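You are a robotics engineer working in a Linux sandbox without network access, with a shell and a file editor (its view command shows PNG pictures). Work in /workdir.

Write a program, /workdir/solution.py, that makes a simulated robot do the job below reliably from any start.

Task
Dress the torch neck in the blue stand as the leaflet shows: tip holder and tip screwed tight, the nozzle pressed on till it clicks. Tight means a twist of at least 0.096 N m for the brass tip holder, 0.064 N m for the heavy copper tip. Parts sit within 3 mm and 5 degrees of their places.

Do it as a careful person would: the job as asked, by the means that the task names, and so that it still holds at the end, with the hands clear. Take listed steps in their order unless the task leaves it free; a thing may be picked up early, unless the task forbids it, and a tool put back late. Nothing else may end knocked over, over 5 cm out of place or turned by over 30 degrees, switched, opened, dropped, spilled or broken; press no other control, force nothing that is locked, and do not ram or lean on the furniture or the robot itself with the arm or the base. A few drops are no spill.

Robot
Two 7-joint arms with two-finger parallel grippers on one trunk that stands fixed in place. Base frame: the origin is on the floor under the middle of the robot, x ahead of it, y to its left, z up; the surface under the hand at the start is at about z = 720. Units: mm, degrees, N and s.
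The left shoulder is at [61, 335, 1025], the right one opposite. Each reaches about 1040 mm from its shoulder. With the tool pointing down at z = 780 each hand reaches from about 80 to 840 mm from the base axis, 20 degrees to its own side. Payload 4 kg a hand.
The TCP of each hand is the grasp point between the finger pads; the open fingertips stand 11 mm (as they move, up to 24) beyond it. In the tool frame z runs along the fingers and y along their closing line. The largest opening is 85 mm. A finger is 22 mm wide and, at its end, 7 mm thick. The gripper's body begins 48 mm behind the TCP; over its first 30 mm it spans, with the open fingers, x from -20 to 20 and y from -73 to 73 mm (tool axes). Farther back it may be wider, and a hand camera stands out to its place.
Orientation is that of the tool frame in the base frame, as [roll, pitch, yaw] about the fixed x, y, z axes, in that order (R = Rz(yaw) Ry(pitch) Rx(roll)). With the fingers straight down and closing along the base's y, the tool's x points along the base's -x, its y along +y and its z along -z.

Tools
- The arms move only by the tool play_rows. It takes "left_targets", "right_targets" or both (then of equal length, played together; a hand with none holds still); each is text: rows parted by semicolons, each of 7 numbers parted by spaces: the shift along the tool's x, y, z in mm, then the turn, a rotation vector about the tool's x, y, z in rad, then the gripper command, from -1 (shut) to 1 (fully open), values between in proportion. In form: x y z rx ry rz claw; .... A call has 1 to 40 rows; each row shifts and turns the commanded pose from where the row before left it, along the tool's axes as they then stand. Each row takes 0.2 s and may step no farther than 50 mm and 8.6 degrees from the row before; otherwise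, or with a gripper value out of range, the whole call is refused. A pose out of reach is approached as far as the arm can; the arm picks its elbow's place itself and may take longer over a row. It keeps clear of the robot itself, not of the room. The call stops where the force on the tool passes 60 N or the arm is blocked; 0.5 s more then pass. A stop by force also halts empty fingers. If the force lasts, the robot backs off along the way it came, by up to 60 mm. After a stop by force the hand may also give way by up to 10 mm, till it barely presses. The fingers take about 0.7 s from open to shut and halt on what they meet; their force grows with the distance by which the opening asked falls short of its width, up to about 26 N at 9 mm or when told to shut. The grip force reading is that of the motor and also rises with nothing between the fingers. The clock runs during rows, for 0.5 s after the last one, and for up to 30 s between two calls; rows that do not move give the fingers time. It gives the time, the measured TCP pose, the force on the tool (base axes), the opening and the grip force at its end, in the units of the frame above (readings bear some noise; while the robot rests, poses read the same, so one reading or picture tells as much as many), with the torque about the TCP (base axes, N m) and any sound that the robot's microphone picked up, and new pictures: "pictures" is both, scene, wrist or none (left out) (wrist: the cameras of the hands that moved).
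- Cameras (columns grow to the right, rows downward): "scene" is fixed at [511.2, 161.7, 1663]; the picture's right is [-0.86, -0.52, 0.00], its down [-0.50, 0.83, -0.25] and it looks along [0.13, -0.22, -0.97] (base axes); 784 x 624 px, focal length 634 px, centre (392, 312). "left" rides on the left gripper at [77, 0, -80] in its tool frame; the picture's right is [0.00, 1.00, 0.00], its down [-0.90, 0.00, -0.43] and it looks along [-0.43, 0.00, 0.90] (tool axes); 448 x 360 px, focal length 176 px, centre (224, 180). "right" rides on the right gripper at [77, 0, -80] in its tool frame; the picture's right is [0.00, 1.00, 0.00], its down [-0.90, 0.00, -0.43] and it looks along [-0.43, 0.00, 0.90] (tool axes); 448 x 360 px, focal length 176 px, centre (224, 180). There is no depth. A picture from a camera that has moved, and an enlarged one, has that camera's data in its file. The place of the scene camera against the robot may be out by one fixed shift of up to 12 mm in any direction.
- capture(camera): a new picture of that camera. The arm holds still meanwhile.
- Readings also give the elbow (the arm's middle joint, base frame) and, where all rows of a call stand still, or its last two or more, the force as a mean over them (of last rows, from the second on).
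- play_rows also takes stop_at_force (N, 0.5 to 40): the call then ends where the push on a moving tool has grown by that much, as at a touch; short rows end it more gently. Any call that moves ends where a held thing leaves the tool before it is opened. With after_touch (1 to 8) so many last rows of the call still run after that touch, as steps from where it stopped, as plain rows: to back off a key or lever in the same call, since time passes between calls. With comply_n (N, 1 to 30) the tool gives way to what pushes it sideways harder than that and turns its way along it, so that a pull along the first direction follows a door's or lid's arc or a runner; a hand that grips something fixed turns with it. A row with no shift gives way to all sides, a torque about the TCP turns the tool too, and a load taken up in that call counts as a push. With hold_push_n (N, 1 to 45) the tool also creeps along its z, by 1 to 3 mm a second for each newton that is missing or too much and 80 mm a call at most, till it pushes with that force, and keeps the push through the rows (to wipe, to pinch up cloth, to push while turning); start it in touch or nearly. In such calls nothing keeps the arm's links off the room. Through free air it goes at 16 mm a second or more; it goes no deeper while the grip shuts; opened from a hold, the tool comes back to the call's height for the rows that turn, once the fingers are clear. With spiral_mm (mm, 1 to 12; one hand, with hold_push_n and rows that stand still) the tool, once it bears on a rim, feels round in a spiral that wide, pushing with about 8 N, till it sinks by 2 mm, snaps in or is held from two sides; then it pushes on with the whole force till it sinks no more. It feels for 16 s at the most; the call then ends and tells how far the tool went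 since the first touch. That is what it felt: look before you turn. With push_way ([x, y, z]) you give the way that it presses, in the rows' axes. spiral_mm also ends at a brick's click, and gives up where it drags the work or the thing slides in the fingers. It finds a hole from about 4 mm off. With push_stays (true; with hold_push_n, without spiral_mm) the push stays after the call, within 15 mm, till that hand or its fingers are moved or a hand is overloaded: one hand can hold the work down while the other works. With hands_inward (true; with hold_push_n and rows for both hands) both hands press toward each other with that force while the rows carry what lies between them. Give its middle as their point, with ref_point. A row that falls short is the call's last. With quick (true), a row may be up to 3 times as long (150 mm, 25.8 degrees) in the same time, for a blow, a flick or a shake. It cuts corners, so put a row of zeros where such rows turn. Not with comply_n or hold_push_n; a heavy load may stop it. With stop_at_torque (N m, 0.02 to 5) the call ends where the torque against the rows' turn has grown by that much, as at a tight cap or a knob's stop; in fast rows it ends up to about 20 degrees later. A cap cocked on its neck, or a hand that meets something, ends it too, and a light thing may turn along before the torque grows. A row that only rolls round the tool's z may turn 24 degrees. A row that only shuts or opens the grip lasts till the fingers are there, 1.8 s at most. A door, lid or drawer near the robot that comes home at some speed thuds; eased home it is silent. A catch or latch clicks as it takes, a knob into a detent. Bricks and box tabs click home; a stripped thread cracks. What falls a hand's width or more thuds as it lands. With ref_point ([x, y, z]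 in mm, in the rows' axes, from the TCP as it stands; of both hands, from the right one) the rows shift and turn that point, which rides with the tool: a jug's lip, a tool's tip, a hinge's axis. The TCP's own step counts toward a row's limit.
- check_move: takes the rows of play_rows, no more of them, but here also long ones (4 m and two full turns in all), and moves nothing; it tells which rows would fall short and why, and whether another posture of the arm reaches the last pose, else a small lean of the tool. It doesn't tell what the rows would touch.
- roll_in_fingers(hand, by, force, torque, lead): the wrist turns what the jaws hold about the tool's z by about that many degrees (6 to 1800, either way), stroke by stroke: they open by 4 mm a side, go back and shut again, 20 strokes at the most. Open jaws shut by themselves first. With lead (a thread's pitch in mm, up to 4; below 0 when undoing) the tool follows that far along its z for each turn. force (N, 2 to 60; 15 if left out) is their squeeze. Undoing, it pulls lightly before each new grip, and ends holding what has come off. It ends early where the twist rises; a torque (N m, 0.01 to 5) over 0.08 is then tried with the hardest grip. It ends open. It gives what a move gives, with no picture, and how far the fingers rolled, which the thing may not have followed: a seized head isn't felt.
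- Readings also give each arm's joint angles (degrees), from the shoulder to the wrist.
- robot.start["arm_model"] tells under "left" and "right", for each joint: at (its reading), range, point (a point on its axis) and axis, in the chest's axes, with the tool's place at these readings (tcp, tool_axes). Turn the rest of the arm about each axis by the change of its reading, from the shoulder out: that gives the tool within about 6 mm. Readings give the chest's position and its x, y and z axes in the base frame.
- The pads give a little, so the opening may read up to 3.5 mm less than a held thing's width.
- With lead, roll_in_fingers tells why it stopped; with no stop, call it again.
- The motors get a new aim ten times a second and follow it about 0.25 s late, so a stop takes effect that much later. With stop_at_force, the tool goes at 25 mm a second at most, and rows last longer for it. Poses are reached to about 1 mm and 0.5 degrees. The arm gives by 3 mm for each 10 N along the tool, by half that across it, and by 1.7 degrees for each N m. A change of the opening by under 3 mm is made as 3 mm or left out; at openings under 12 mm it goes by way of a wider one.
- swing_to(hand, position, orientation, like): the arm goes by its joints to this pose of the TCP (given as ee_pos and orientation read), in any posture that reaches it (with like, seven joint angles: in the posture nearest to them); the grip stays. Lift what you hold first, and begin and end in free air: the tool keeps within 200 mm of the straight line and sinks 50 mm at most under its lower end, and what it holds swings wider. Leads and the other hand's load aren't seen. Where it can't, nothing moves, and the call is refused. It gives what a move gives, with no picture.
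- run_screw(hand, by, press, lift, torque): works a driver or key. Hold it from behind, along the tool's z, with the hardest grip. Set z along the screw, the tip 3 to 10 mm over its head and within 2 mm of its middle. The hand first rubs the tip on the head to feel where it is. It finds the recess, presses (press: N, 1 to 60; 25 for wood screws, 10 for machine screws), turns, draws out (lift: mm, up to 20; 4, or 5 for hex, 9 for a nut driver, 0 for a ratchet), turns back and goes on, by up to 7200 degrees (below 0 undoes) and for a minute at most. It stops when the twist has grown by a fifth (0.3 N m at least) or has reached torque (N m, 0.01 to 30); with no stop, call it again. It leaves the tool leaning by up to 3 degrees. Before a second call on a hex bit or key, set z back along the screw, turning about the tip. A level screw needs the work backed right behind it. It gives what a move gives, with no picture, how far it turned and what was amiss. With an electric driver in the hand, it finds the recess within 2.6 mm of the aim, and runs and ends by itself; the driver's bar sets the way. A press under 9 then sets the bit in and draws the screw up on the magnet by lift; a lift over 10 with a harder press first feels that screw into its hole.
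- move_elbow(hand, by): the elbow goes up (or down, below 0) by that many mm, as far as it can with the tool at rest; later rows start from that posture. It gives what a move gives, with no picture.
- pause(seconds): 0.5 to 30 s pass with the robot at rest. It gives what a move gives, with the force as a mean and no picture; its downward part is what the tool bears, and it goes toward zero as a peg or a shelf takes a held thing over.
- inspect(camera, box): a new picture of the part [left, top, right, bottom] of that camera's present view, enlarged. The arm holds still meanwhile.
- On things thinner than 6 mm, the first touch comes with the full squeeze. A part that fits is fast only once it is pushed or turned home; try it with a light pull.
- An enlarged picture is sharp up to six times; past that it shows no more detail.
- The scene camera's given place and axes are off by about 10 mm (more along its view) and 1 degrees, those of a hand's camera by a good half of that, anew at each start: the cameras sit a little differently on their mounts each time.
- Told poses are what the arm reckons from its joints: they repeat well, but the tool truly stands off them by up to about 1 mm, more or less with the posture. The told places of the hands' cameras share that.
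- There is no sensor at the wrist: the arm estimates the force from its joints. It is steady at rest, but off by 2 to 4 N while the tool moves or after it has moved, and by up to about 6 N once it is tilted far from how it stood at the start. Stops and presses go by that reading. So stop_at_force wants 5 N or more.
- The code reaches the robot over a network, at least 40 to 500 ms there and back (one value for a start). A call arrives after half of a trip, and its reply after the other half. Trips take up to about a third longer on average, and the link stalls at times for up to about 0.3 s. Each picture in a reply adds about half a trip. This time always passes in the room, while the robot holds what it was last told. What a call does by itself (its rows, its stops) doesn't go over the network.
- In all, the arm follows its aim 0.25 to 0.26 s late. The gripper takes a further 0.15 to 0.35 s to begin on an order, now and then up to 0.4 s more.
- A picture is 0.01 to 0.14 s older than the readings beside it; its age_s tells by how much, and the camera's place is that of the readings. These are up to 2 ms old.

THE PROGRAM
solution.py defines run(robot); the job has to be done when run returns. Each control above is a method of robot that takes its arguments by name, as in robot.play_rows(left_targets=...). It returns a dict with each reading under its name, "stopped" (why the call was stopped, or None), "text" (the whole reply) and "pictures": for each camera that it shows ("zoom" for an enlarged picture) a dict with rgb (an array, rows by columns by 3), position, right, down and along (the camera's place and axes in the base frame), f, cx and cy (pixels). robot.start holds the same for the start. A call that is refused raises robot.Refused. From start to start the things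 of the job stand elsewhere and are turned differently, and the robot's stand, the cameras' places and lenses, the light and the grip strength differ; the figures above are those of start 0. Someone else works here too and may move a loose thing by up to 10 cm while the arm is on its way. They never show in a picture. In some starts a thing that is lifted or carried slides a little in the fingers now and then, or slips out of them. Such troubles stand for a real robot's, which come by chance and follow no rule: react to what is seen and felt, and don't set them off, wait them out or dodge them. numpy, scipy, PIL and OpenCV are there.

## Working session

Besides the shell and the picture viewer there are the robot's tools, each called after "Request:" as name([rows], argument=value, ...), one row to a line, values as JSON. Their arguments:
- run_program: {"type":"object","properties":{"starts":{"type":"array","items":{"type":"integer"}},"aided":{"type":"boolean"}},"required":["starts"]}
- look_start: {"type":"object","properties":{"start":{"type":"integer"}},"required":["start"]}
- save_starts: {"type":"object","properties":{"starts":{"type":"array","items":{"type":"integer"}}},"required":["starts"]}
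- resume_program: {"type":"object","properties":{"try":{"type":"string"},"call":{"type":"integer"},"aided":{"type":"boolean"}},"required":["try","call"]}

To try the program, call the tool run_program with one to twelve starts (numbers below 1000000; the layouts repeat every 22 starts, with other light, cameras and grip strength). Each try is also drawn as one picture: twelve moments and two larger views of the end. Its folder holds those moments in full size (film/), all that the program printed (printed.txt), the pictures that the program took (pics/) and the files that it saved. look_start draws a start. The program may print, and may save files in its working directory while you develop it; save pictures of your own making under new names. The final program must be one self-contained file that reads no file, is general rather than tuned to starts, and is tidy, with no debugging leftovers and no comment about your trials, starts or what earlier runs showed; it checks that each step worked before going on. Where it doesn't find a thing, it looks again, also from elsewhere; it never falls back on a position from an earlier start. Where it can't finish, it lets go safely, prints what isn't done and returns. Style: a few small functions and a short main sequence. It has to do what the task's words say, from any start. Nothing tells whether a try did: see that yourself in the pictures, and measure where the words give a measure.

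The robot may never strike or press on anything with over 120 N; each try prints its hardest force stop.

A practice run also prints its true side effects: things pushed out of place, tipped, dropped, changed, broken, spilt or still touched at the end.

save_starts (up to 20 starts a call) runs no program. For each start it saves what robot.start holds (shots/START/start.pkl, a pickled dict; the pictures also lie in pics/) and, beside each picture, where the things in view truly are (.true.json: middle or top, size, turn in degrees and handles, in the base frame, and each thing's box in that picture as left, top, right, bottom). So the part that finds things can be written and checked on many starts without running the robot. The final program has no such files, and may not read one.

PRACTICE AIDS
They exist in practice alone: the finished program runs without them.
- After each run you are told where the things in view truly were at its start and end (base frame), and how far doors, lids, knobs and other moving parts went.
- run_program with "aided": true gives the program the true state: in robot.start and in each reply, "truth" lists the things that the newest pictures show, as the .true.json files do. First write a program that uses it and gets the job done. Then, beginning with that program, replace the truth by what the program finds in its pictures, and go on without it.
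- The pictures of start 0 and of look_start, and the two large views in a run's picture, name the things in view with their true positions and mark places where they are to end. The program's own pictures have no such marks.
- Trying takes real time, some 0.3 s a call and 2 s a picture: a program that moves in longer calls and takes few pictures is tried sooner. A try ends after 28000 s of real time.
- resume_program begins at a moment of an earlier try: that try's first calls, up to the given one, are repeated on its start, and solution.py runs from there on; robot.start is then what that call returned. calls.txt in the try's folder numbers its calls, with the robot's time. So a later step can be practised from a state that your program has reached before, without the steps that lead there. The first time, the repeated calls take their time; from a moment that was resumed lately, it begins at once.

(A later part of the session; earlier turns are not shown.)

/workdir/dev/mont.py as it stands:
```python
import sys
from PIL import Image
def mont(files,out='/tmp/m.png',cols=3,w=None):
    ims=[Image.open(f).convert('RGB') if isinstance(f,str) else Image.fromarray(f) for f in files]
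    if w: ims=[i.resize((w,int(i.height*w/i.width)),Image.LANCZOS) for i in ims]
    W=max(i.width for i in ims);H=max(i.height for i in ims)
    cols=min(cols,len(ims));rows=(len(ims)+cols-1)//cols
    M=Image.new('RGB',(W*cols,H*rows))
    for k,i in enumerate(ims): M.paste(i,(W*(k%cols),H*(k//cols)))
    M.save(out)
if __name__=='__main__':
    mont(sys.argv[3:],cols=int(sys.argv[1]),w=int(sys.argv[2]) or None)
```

View /tmp/m.png

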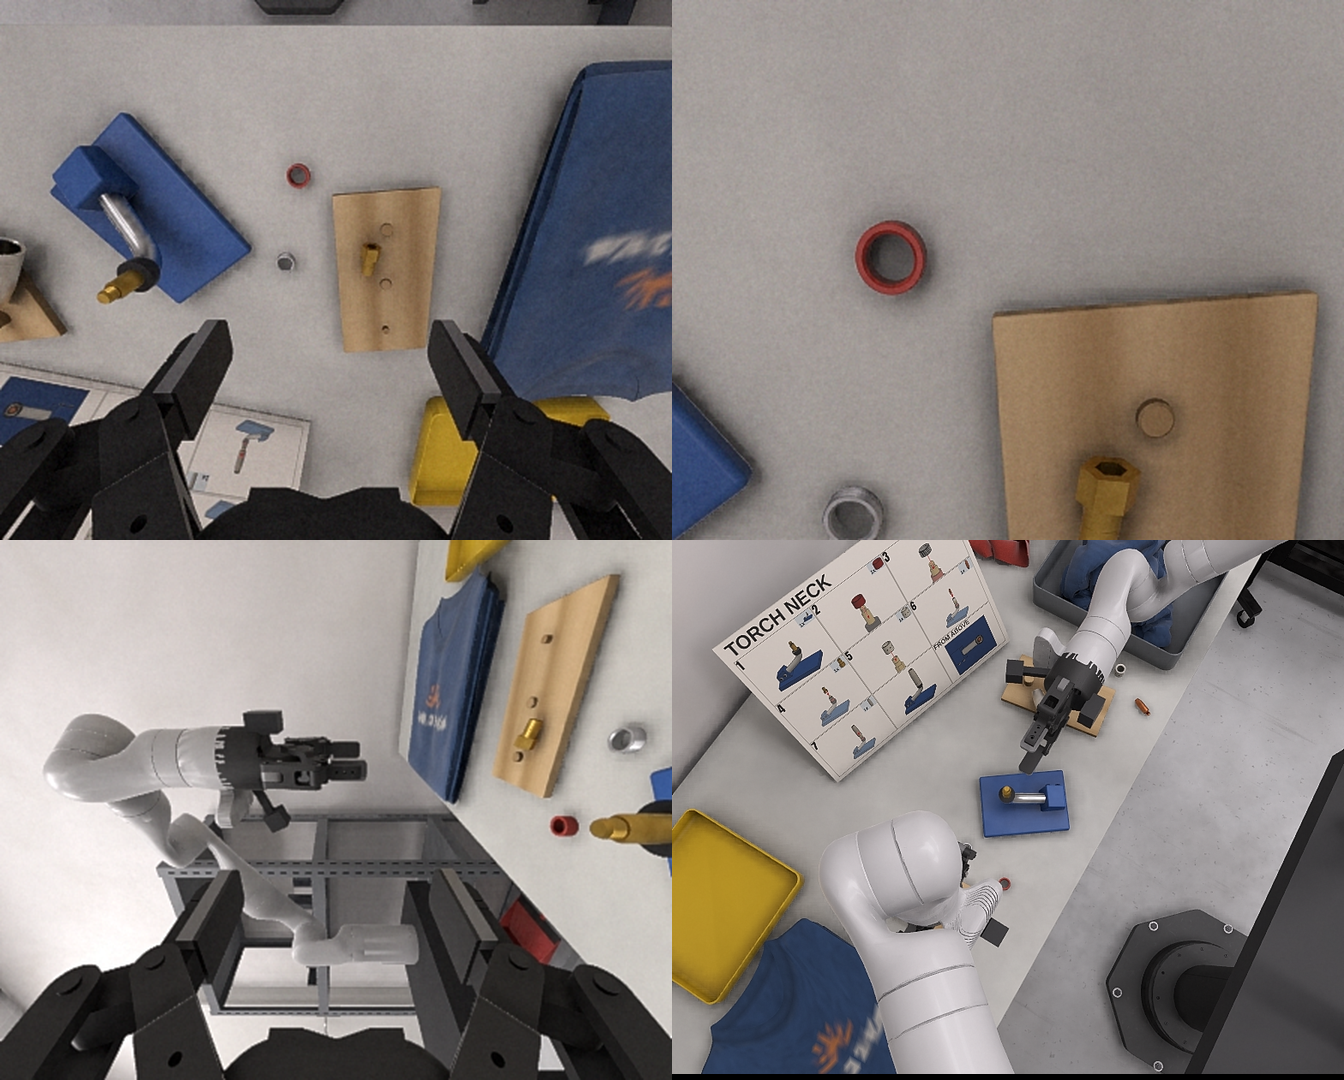

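```bash
cd /workdir; cat > dev/a_base.py <<'E'
import cv2
import numpy as np
from scipy import ndimage
from scipy.optimize import least_squares
from scipy.spatial.transform import Rotation

X, Y, Z = np.eye(3)
TABLE = 720.0
EYE = np.array([77.0, 0.0, -80.0])      # hand camera in the tool frame


class Trouble(Exception):
    """A step did not work out."""


# ---------------------------------------------------------------- geometry

def unit(v):
    return v / np.linalg.norm(v, axis=-1, keepdims=True)


def turn(vector):
    return Rotation.from_rotvec(vector).as_matrix()


def rotvec(matrix):
    return Rotation.from_matrix(matrix).as_rotvec()


def heading(degrees):
    return np.array([np.cos(np.radians(degrees)), np.sin(np.radians(degrees)), 0.0])


def angle(a, b):
    return np.degrees(np.arccos(np.clip(unit(a) @ unit(b), -1, 1)))


def pose(axes, origin):
    T = np.eye(4)
    T[:3, :3], T[:3, 3] = axes, origin
    return T


def frame(origin, z, x):
    """The pose with this z axis whose x axis is nearest to x."""
    z = unit(z)
    y = unit(np.cross(z, x))
    return pose(np.column_stack([np.cross(y, z), y, z]), origin)


def shifted(T, shift):
    return pose(T[:3, :3], T[:3, 3] + shift)


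def apply(T, points):
    return points @ T[:3, :3].T + T[:3, 3]


def across(axis):
    """Two unit vectors square to the axis."""
    a = unit(np.cross(axis, X if abs(axis[0]) < 0.7 else Y))
    return a, np.cross(axis, a)
E
cat > dev/b_arm.py <<'E'


# ---------------------------------------------------------------- arms

class Arm:
    """One arm: its readings, its kinematics and its moves."""

    def __init__(self, robot, name):
        self.robot, self.name = robot, name
        self.side = 1 if name == "left" else -1
        model = robot.start["arm_model"][name]
        chest = np.array(robot.start["chest position"])
        self.zero = np.radians(model["at"])
        self.limits = np.radians(model["range"])
        self.pivots = np.array(model["point"]) + chest
        self.axes = unit(np.array(model["axis"]))
        tool = np.array(model["tool_axes"])
        self.tool = frame(np.array(model["tcp"]) + chest, tool[2], tool[0])
        self.read(robot.start)
        self.aim, self.opening = self.pose, 85.0
        self.mount = np.eye(4)

    def read(self, reply):
        get = lambda key: np.array(reply[f"{self.name}_{key}"], float)
        axes = Rotation.from_euler("xyz", get("orientation"), degrees=True).as_matrix()
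        self.pose = pose(axes, get("ee_pos"))
        self.joints = np.radians(get("joint angles"))
        self.force, self.width = get("force"), float(get("width"))
        return reply

    def forward(self, joints):
        """The tool pose and its Jacobian."""
        turns = turn(self.axes * (joints - self.zero)[:, None])
        T, pivots, axes = np.eye(4), [], []
        for R, pivot, axis in zip(turns, self.pivots, self.axes):
            pivots.append(apply(T, pivot))
            axes.append(T[:3, :3] @ axis)
            T = T @ pose(R, pivot - R @ pivot)
        T = T @ self.tool
        return T, np.vstack([np.cross(axes, T[:3, 3] - pivots).T / 300, np.transpose(axes)])

    def solve(self, target):
        """Elbow-up joint angles for a pose, clear of the joints' ends, or None."""
        rest = np.radians([-15, 50, -40, 70, 20, 70, 0])
        weight = np.array([1, 1, 2, 0, .3, .3, 0])
        low, high = (self.limits + np.radians([12, -12])).T
        low[3] = np.radians(20)
        joints = rest.copy()
        for step in range(60):
            T, J = self.forward(joints)
            miss = np.r_[(target[:3, 3] - T[:3, 3]) / 300, rotvec(target[:3, :3] @ T[:3, :3].T)]
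            if step > 20 and np.linalg.norm(miss) < 0.003:
                return joints
            if step == 0:
                joints[6] = np.arctan2(target[:3, 0] @ T[:3, 1], target[:3, 0] @ T[:3, 0]) * self.side
                continue
            inverse = J.T @ np.linalg.inv(J @ J.T + 0.002 * np.eye(6))
            ease = (np.eye(7) - inverse @ J) @ (weight * (rest - joints)) * (0.3 if step < 18 else 0)
            change = inverse @ miss + ease
            joints = joints + change / max(1, np.abs(change).max() / 0.4)
            if step < 18:
                joints[6] = (joints[6] + np.pi) % (2 * np.pi) - np.pi
                joints[:6] = np.clip(joints, low, high)[:6]
            else:
                joints = np.clip(joints, low, high)
        return None

    def rows(self, target, step=40.0):
        """Rows that lead from the commanded pose straight to the target."""
        shift = self.aim[:3, :3].T @ (target[:3, 3] - self.aim[:3, 3])
        spin = rotvec(self.aim[:3, :3].T @ target[:3, :3])
        count = int(max(np.linalg.norm(shift) / step, np.degrees(np.linalg.norm(spin)) / 8)) + 1
        return [np.r_[turn(spin * k / count).T @ shift, spin] / count for k in range(count)]

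    def play(self, rows, **options):
        claw = np.clip(self.opening / 42.5 - 1, -1, 1)
        for first in range(0, len(rows), 40):
            text = "; ".join(" ".join(f"{v:.5f}" for v in [*row, claw]) for row in rows[first:first + 40])
            reply = self.read(self.robot.play_rows(**{f"{self.name}_targets": text}, pictures="none", **options))
            if reply["stopped"]:
                break
        return reply

    def move(self, target, step=40.0, **options):
        reply = self.play(self.rows(target, step), **options)
        self.aim = self.pose if reply["stopped"] else target
        return reply

    def grip(self, opening):
        self.opening = opening
        return self.play([np.zeros(6)] * 2)

    def swing(self, target):
        joints = self.solve(target)
        if joints is None:
            raise Trouble(f"the {self.name} arm can't reach {target[:3, 3].round()}")
        orientation = Rotation.from_matrix(target[:3, :3]).as_euler("xyz", degrees=True)
        reply = self.read(self.robot.swing_to(hand=self.name, position=target[:3, 3].tolist(),
                                              orientation=orientation.tolist(), like=np.degrees(joints).tolist()))
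        self.aim = target
        return reply
E
cat > dev/dbg.py <<'E'


import pickle, time
class Spy:
    def __init__(s, robot):
        s.r=robot; s.start=robot.start; s.Refused=robot.Refused; s.n=0; s.log=[]; s.truth=robot.start.get('truth'); s.verbose=False
    def __getattr__(s,name):
        f=getattr(s.r,name)
        def g(**k):
            s.n+=1
            r=f(**k)
            s.last=r
            if r.get('truth'): s.truth=r['truth']
            return r
        return g
def st(tag,a,r=None):
    print(tag,a.name,'p',a.pose[:3,3].round(1),'aimerr',(a.pose[:3,3]-a.aim[:3,3]).round(1),'q',np.degrees(a.joints).round(),'F',a.force,'w',a.width, (r or {}).get('stopped'))
def extra(r):
    skip=('time','left_','right_','chest','left joints','right joints')
    return ' | '.join(l for l in r['text'].split('\n') if not l.startswith(skip))
E
cat > dev/t1.py <<'E'
def look_pose(target, dist, elev, az, off=15):
    # camera at azimuth az, elevation elev from the target; target lies 'off' degrees from the tool axis
    ray=-(heading(az)*np.cos(np.radians(elev))+Z*np.sin(np.radians(elev)))
    up=heading(az+180)*np.sin(np.radians(elev))+Z*np.cos(np.radians(elev))
    T=frame(target-ray*dist,ray,-up if elev>60 else up)
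    R=T[:3,:3]@turn(Y*np.radians(off))
    return pose(R,T[:3,3]-R@EYE)
def zoom(robot,arm,target,z=6):
    R=arm.pose[:3,:3];c=apply(arm.pose,EYE)
    p=R.T@(target-c); al=np.array([-.43,0,.903]);dn=np.array([-.903,0,-.43])
    u=224+175.6*p[1]/(p@al);v=180+175.6*(p@dn)/(p@al)
    w,h=224/z,180/z
    return robot.inspect(camera=arm.name,box=[u-w,v-h,u+w,v+h])['pictures']['zoom']
def run(robot):
    robot=Spy(robot)
    L,R=Arm(robot,'left'),Arm(robot,'right')
    for arm,t,d in [(L,[650,135,740],150),(L,[660,49,725],150),(L,[572,68,726],150),(R,[590,-386,728],170),(R,[519,-343,726],150),(R,[667,-236,745],200)]:
        t=np.array(t,float)
        for el,az in [(89,180),(45,180)]:
            if el<60: T=look_pose(t,d+30,el,az,off=-10)
            else: T=look_pose(t,d,el,az,off=5)
            if el<60:
                T=frame(t+np.array([-40,0,60]),-Z+0.2*X,-X)
            try:
                arm.swing(T);st('',arm)
                robot.pause(seconds=.5)
                zoom(robot,arm,t,4 if t[2]==745 else 6)
            except Exception as e: print(e)
        if t[2]==726 and arm is L: L.swing(frame(np.array([450,300,1000.]),-Z,-X))
    R.swing(frame(np.array([560,-150,900.]),-Z,-X))
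    # side views of the stand
    stud=np.array([615,-71,0.])+heading(36)*40+Z*805
    for az in (-54,-120):
        T=frame(stud+heading(az)*110+Z*85,-heading(az)-0.75*Z,-Z)
        R.swing(T);st('',R)
        robot.pause(seconds=.5)
        zoom(robot,R,stud,6);zoom(robot,R,stud-Z*30-heading(36)*30,2.5)
    R.swing(frame(np.array([600,-200,950.]),Y,-Z))
    for yaw in (180,90):
        L.swing(frame(np.array([600,100,900.]),-Z,heading(yaw)))
        for o in (85,30):
            L.grip(o);L.grip(o);print(L.width)
            zoom(robot,R,np.array([600,100,960.]),2.2)
E
cat dev/a_base.py dev/b_arm.py dev/dbg.py dev/t1.py > solution.py
cat > /tmp/k.py <<'E'
import sys;sys.path.insert(0,'/workdir')
from solution import *
class R: start=pickle.load(open('/workdir/shots/0/start.pkl','rb'))
for n in ('left','right'):
    a=Arm(R,n)
    for yaw in range(0,360,45):
        t=time.time();q=a.solve(frame(np.array([650,0,850.]),-Z,heading(yaw)));print(n,yaw,None if q is None else np.degrees(q).round(),round(time.time()-t,3))
print(np.degrees(a.solve(frame(np.array([600,-200,950.]),Y,-Z))).round())
E
python3 /tmp/k.py
```

```text
left 0 [ 18.  66. -39.  40.  36.  82. -43.] 0.005
left 45 [ 18.  66. -39.  40.  36.  82. -88.] 0.004
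left 90 [  18.   66.  -39.   40.   36.   82. -133.] 0.004
left 135 None 0.011
left 180 [ 18.  66. -39.  40.  36.  82. 137.] 0.004
left 225 [ 18.  66. -39.  40.  36.  82.  92.] 0.004
left 270 [ 18.  66. -39.  40.  36.  82.  47.] 0.004
left 315 [ 18.  66. -39.  40.  36.  82.   2.] 0.004
right 0 [ 18.  66. -39.  40.  36.  82. -43.] 0.004
right 45 [ 18.  66. -39.  40.  36.  82.   2.] 0.004
right 90 [ 18.  66. -39.  40.  36.  82.  47.] 0.004
right 135 [ 18.  66. -39.  40.  36.  82.  92.] 0.004
right 180 [ 18.  66. -39.  40.  36.  82. 137.] 0.004
right 225 None 0.011
right 270 [  18.   66.  -39.   40.   36.   82. -133.] 0.004
right 315 [ 18.  66. -39.  40.  36.  82. -88.] 0.004
[-38.  73. -40.  77. -47.  77. -48.]
```

Request:
run_program(starts=[0], aided=true)

```text
start 0: the program crashed; ended at 46 s after 32 calls; force stops 0; side effects: wash tote was pushed out of place; picture: runs/004_start0/film.png
truly, at the start (base frame, mm): blue torch neck stand middle [615.0, -71.0, 774.0], turned 36.0 degrees; red neck insulator middle [572.0, 68.0, 726.0], turned -129.0 degrees; steel nozzle spring middle [660.0, 49.0, 725.0], turned -152.0 degrees; white gas diffuser middle [590.0, -386.0, 728.0], turned 157.0 degrees; brass tip holder middle [650.0, 135.0, 740.0], turned -5.0 degrees; heavy copper tip middle [519.0, -343.0, 726.0], turned -24.0 degrees; conical nozzle middle [667.0, -236.0, 745.0], turned -145.0 degrees; small spares board middle [665.0, -284.0, 734.0], turned -83.0 degrees; small parts board middle [680.0, 155.0, 729.0], turned -86.0 degrees
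truly, at the end (base frame, mm): blue torch neck stand middle [615.0, -71.0, 774.0], turned 36.0 degrees; red neck insulator middle [572.0, 68.0, 726.0], turned -129.0 degrees; steel nozzle spring middle [660.0, 49.0, 725.0], turned -152.0 degrees; white gas diffuser middle [583.0, -371.0, 728.0], turned 134.0 degrees; brass tip holder middle [650.0, 135.0, 740.0], turned -5.0 degrees; heavy copper tip middle [519.0, -343.0, 726.0], turned -24.0 degrees; conical nozzle middle [667.0, -236.0, 745.0], turned -145.0 degrees; small spares board middle [665.0, -284.0, 734.0], turned -83.0 degrees; folded blue t-shirt middle [677.0, 417.0, 749.0], turned -89.0 degrees; folded blue t-shirt middle [682.0, 422.0, 729.0], turned -91.0 degrees; small parts board middle [680.0, 155.0, 729.0], turned -86.0 degrees; blue work t-shirt middle [619.0, -490.0, 767.0], its own corners (two of the hem, then the upper outer ends) [[601.0, -397.0, 727.0], [639.0, -498.0, 726.0], [481.0, -423.0, 736.0], [671.0, -415.0, 725.0]], the middle of its top edge [597.0, -603.0, 729.0], 12% lying open; grey laundry tray middle [598.0, -501.0, 750.0], turned -174.0 degrees; torch neck leaflet middle [953.0, -165.0, 853.0], turned -107.0 degrees
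 left p [718.6 135.4 804.8] aimerr [-0.   0.4 -0. ] q [  9.  74. -35.  28.  32.  87. 155.] F [-1.1 -1.6  0.8] w 85.1 None
 left p [609.7 135.4 800. ] aimerr [-0.3  0.4  0. ] q [ -0.  53. -39.  87.  50.  48. 121.] F [ 0.3 -0.6  0.1] w 85.1 None
the left arm can't reach [729.  49. 790.]
 left p [620.   48.9 784.7] aimerr [ 0.  -0.1 -0.3] q [ 10.  59. -39.  76.  51.  54. 118.] F [-0.3 -0.5 -0.1] w 85.1 None
 left p [640.3  68.3 790.9] aimerr [-0.3  0.3  0.1] q [ 10.  67. -40.  52.  36.  75. 139.] F [ 0.1 -1.2 -0.4] w 85.1 None
 left p [532.1  67.7 786.5] aimerr [ 0.1 -0.3  0.5] q [  8.  51. -41.  96.  57.  46. 103.] F [-0.4 -1.8  1.4] w 85.1 None
 right p [ 658.1 -386.1  812.3] aimerr [-0.2 -0.1 -0.5] q [-22.  62. -42.  61.  38.  74. 164.] F [ 3.7 -0.1  1.4] w 85.1 None
 right p [ 550.  -386.2  788.4] aimerr [ 0.  -0.2  0.4] q [-31.  44. -35. 107.  48.  31. 145.] F [ 2.5 -1.3  1.8] w 85.1 None
 right p [ 587.5 -342.6  790.5] aimerr [-0.1  0.4 -0.3] q [-21.  54. -37.  82.  34.  59. 156.] F [ 2.7 -1.   1.6] w 85.1 None
 right p [ 481.6 -343.9  790.5] aimerr [ 2.6 -0.9  4.5] q [-26.  38. -34. 122.  60.  24. 126.] F [ 5.1 -1.5  8.3] w 85.6 None
the right arm can't reach [ 735. -236.  860.]
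 right p [ 626.8 -235.5  804.8] aimerr [-0.2  0.5 -0.2] q [-12.  51. -39.  90.  48.  45. 133.] F [ 1.9 -1.  -0.3] w 85.1 None
Traceback (most recent call last):
  File "solution.py", line 218, in run
    R.swing(T);st('',R)
    ~~~~~~~^^^
  File "solution.py", line 158, in swing
    raise Trouble(f"the {self.name} arm can't reach {target[:3, 3].round()}")
<run_path>.Trouble: the right arm can't reach [ 712. -136.  890.]
```

```bash
cd /workdir; d=$(ls -d runs/* | tail -1); ls $d/pics/*zoom.png | wc -l; python3 dev/mont.py 4 0 $(ls $d/pics/*zoom.png | head -12)
```

```text
10
```

View /tmp/m.png

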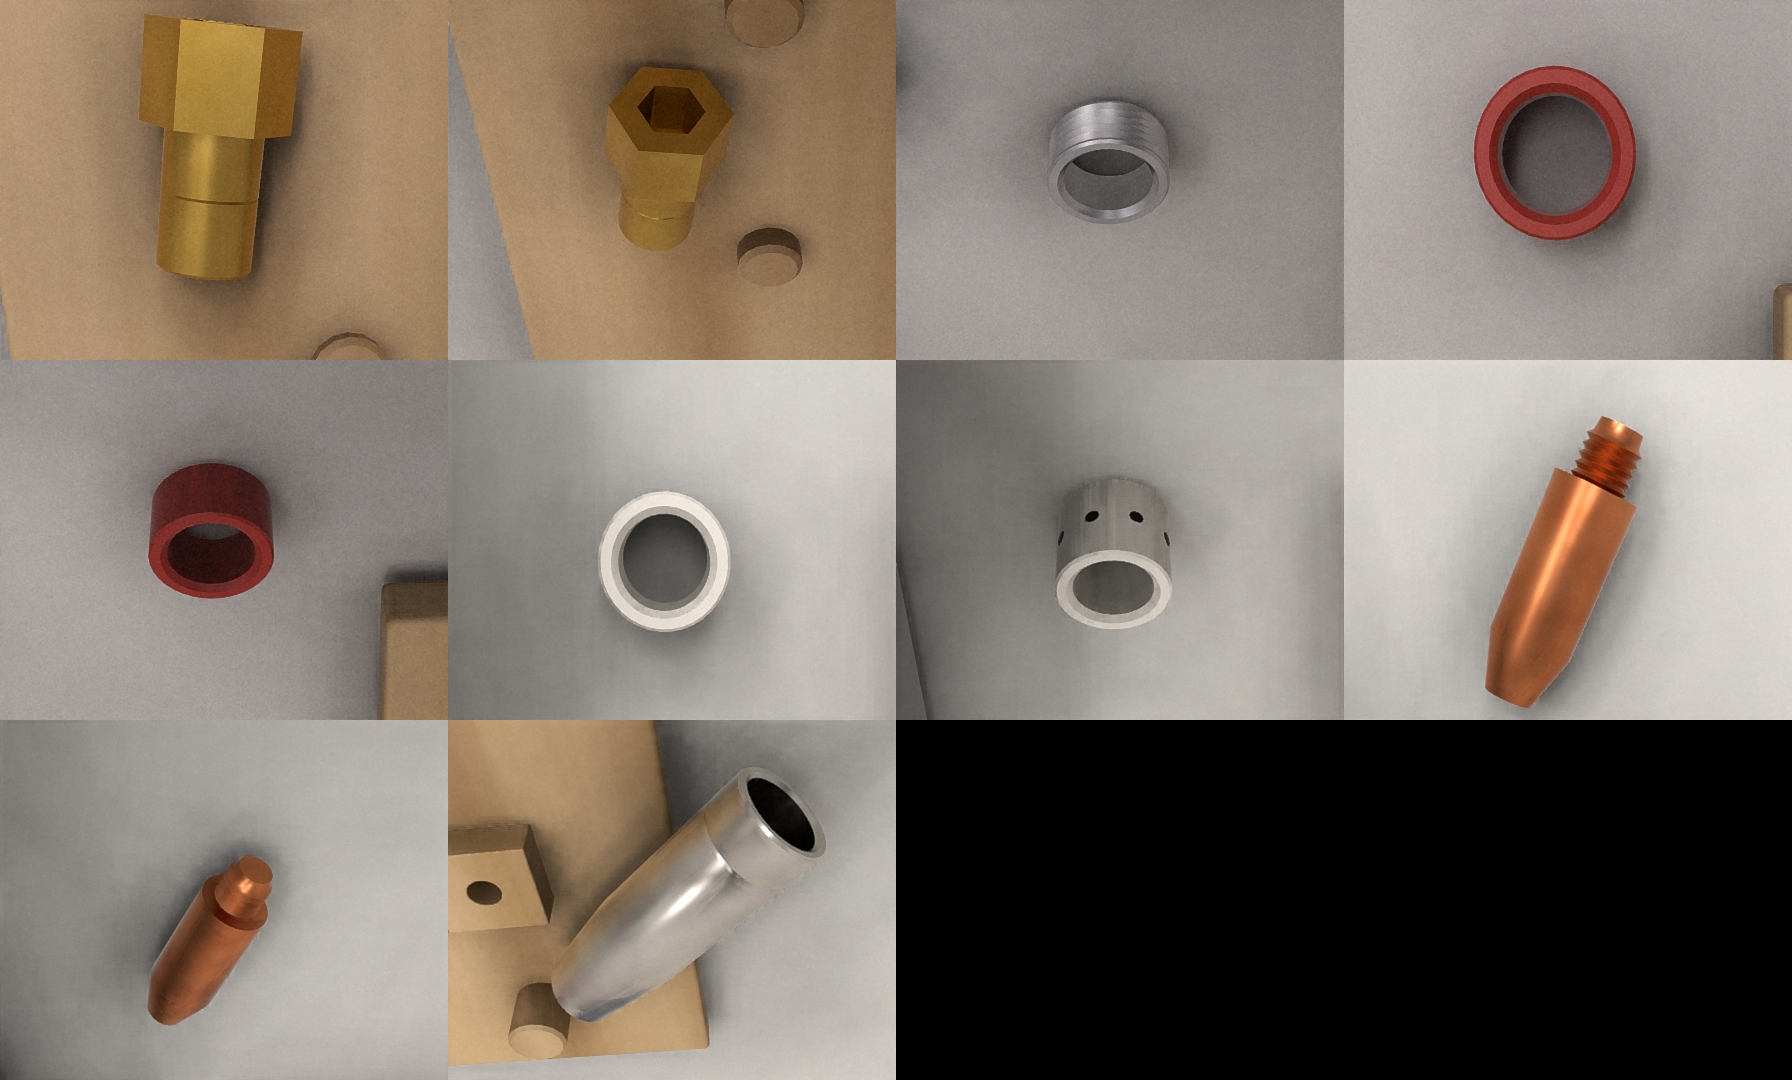

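```bash
cd /workdir; cat > dev/t2.py <<'E'
def zoom(robot,arm,target,z=6):
    R=arm.pose[:3,:3];c=apply(arm.pose,EYE)
    p=R.T@(target-c); al=np.array([-.43,0,.903]);dn=np.array([-.903,0,-.43])
    u=224+175.6*p[1]/(p@al);v=180+175.6*(p@dn)/(p@al)
    w,h=224/z,180/z
    return robot.inspect(camera=arm.name,box=[u-w,v-h,u+w,v+h])['pictures']['zoom']
def run(robot):
    robot=Spy(robot)
    L,R=Arm(robot,'left'),Arm(robot,'right')
    L.swing(frame(np.array([450,350,1000.]),-Z,-X))
    stud=np.array([615,-71,0.])+heading(36)*30+Z*812
    for az,el in ((-54,40),(-120,40),(-160,40),(-100,65),(-180,89),(90,89),(0,89),(-90,89)):
        z=-(heading(az)*np.cos(np.radians(el))+Z*np.sin(np.radians(el)))
        T=frame(stud-z*60+Z*20,z,heading(az)-Z)
        try: R.swing(T);st('',R)
        except Exception as e: print(e);continue
        robot.pause(seconds=.5)
        zoom(robot,R,stud,6)
        if az==-54: zoom(robot,R,stud-Z*40-heading(36)*30,2)
    R.swing(frame(np.array([550,-200,1000.]),-Z,-X))
    R.swing(frame(np.array([560,-200,950.]),Y,-Z))
    for yaw in (180,270):
        L.swing(frame(np.array([560,150,950.]),-Z,heading(yaw)))
        for o in (85,35,14):
            if yaw==180 and o!=35: continue
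            L.grip(o);L.grip(o);print(L.width)
            zoom(robot,R,np.array([560,150,1030.]),3 if yaw==180 else 5)
            if yaw==270: zoom(robot,R,np.array([560,150,970.]),6)
E
cat dev/a_base.py dev/b_arm.py dev/dbg.py dev/t2.py > solution.py
```

```text
(no output)
```

Request:
run_program(starts=[0])

```text
start 0: the program ran to its end; ended at 112 s after 41 calls; force stops 0; side effects: none; picture: runs/005_start0/film.png
truly, at the start (base frame, mm): blue torch neck stand middle [615.0, -71.0, 774.0], turned 36.0 degrees; red neck insulator middle [572.0, 68.0, 726.0], turned -129.0 degrees; steel nozzle spring middle [660.0, 49.0, 725.0], turned -152.0 degrees; white gas diffuser middle [590.0, -386.0, 728.0], turned 157.0 degrees; brass tip holder middle [650.0, 135.0, 740.0], turned -5.0 degrees; heavy copper tip middle [519.0, -343.0, 726.0], turned -24.0 degrees; conical nozzle middle [667.0, -236.0, 745.0], turned -145.0 degrees; small spares board middle [665.0, -284.0, 734.0], turned -83.0 degrees; small parts board middle [680.0, 155.0, 729.0], turned -86.0 degrees
truly, at the end (base frame, mm): blue torch neck stand middle [615.0, -71.0, 774.0], turned 36.0 degrees; red neck insulator middle [572.0, 68.0, 726.0], turned -129.0 degrees; steel nozzle spring middle [660.0, 49.0, 725.0], turned -152.0 degrees; white gas diffuser middle [590.0, -386.0, 728.0], turned 157.0 degrees; brass tip holder middle [650.0, 135.0, 740.0], turned -5.0 degrees; heavy copper tip middle [519.0, -343.0, 726.0], turned -24.0 degrees; conical nozzle middle [667.0, -236.0, 745.0], turned -145.0 degrees; small parts board middle [680.0, 155.0, 729.0], turned -86.0 degrees; small spares board middle [665.0, -284.0, 734.0], turned -83.0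 degrees; folded blue t-shirt middle [677.0, 417.0, 749.0], turned -89.0 degrees; folded blue t-shirt middle [682.0, 422.0, 729.0], turned -91.0 degrees; blue work t-shirt middle [682.0, -542.0, 768.0], its own corners (two of the hem, then the upper outer ends) [[674.0, -448.0, 728.0], [701.0, -553.0, 726.0], [553.0, -462.0, 736.0], [742.0, -473.0, 725.0]], the middle of its top edge [650.0, -653.0, 729.0], 12% lying open; torch neck leaflet middle [953.0, -165.0, 853.0], turned -107.0 degrees; grey laundry tray middle [660.0, -550.0, 750.0], turned 180.0 degrees
the right arm can't reach [666. -91. 871.]
 right p [615.9 -93.1 870.6] aimerr [-0.4  0.1  0. ] q [ -29.   56.  -54.  106.   -2.    4. -115.] F [ 0.3 -1.9 -0.2] w 85.1 None
 right p [595.5 -68.5 870.7] aimerr [-0.6  0.6  0.1] q [   5.   43.  -36.  122.  -38.  -41. -138.] F [-0.1  0.1  1.9] w 85.1 None
 right p [635.3 -78.2 886.6] aimerr [0.4 0.1 0.2] q [  -7.   51.  -39.   75.    9.   50. -123.] F [3.  0.  2.9] w 85.1 None
 right p [638.4 -53.4 891.9] aimerr [ 0.2 -0.  -0.1] q [ 11.  58. -41.  52.  35.  79. 137.] F [ 2.4 -0.5  1.7] w 85.1 None
 right p [639.  -52.3 892.5] aimerr [-0.3  0.   0.5] q [ 13.  58. -38.  49.  32.  82.  49.] F [1.8 0.1 0.2] w 85.1 None
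 right p [640.2 -53.1 892.2] aimerr [-0.1  0.3  0.2] q [ 13.  59. -38.  48.  31.  82. -40.] F [2.4 0.4 0. ] w 85.1 None
 right p [639.5 -54.6 892.6] aimerr [ 0.2 -0.2  0.6] q [  11.   58.  -40.   51.   33.   80. -131.] F [ 1.4 -0.1  1.5] w 85.1 None
35.2
85.1
34.7
14.0
```

```bash
cd /workdir; d=$(ls -d runs/* | tail -1); ls $d/pics/*zoom.png ; python3 dev/mont.py 4 0 $(ls $d/pics/*zoom.png | head -16)
```

```text
runs/005_start0/pics/005_zoom.png
runs/005_start0/pics/009_zoom.png
runs/005_start0/pics/013_zoom.png
runs/005_start0/pics/017_zoom.png
runs/005_start0/pics/021_zoom.png
runs/005_start0/pics/025_zoom.png
runs/005_start0/pics/029_zoom.png
runs/005_start0/pics/037_zoom.png
runs/005_start0/pics/043_zoom.png
runs/005_start0/pics/044_zoom.png
runs/005_start0/pics/048_zoom.png
runs/005_start0/pics/049_zoom.png
runs/005_start0/pics/052_zoom.png
runs/005_start0/pics/053_zoom.png
```

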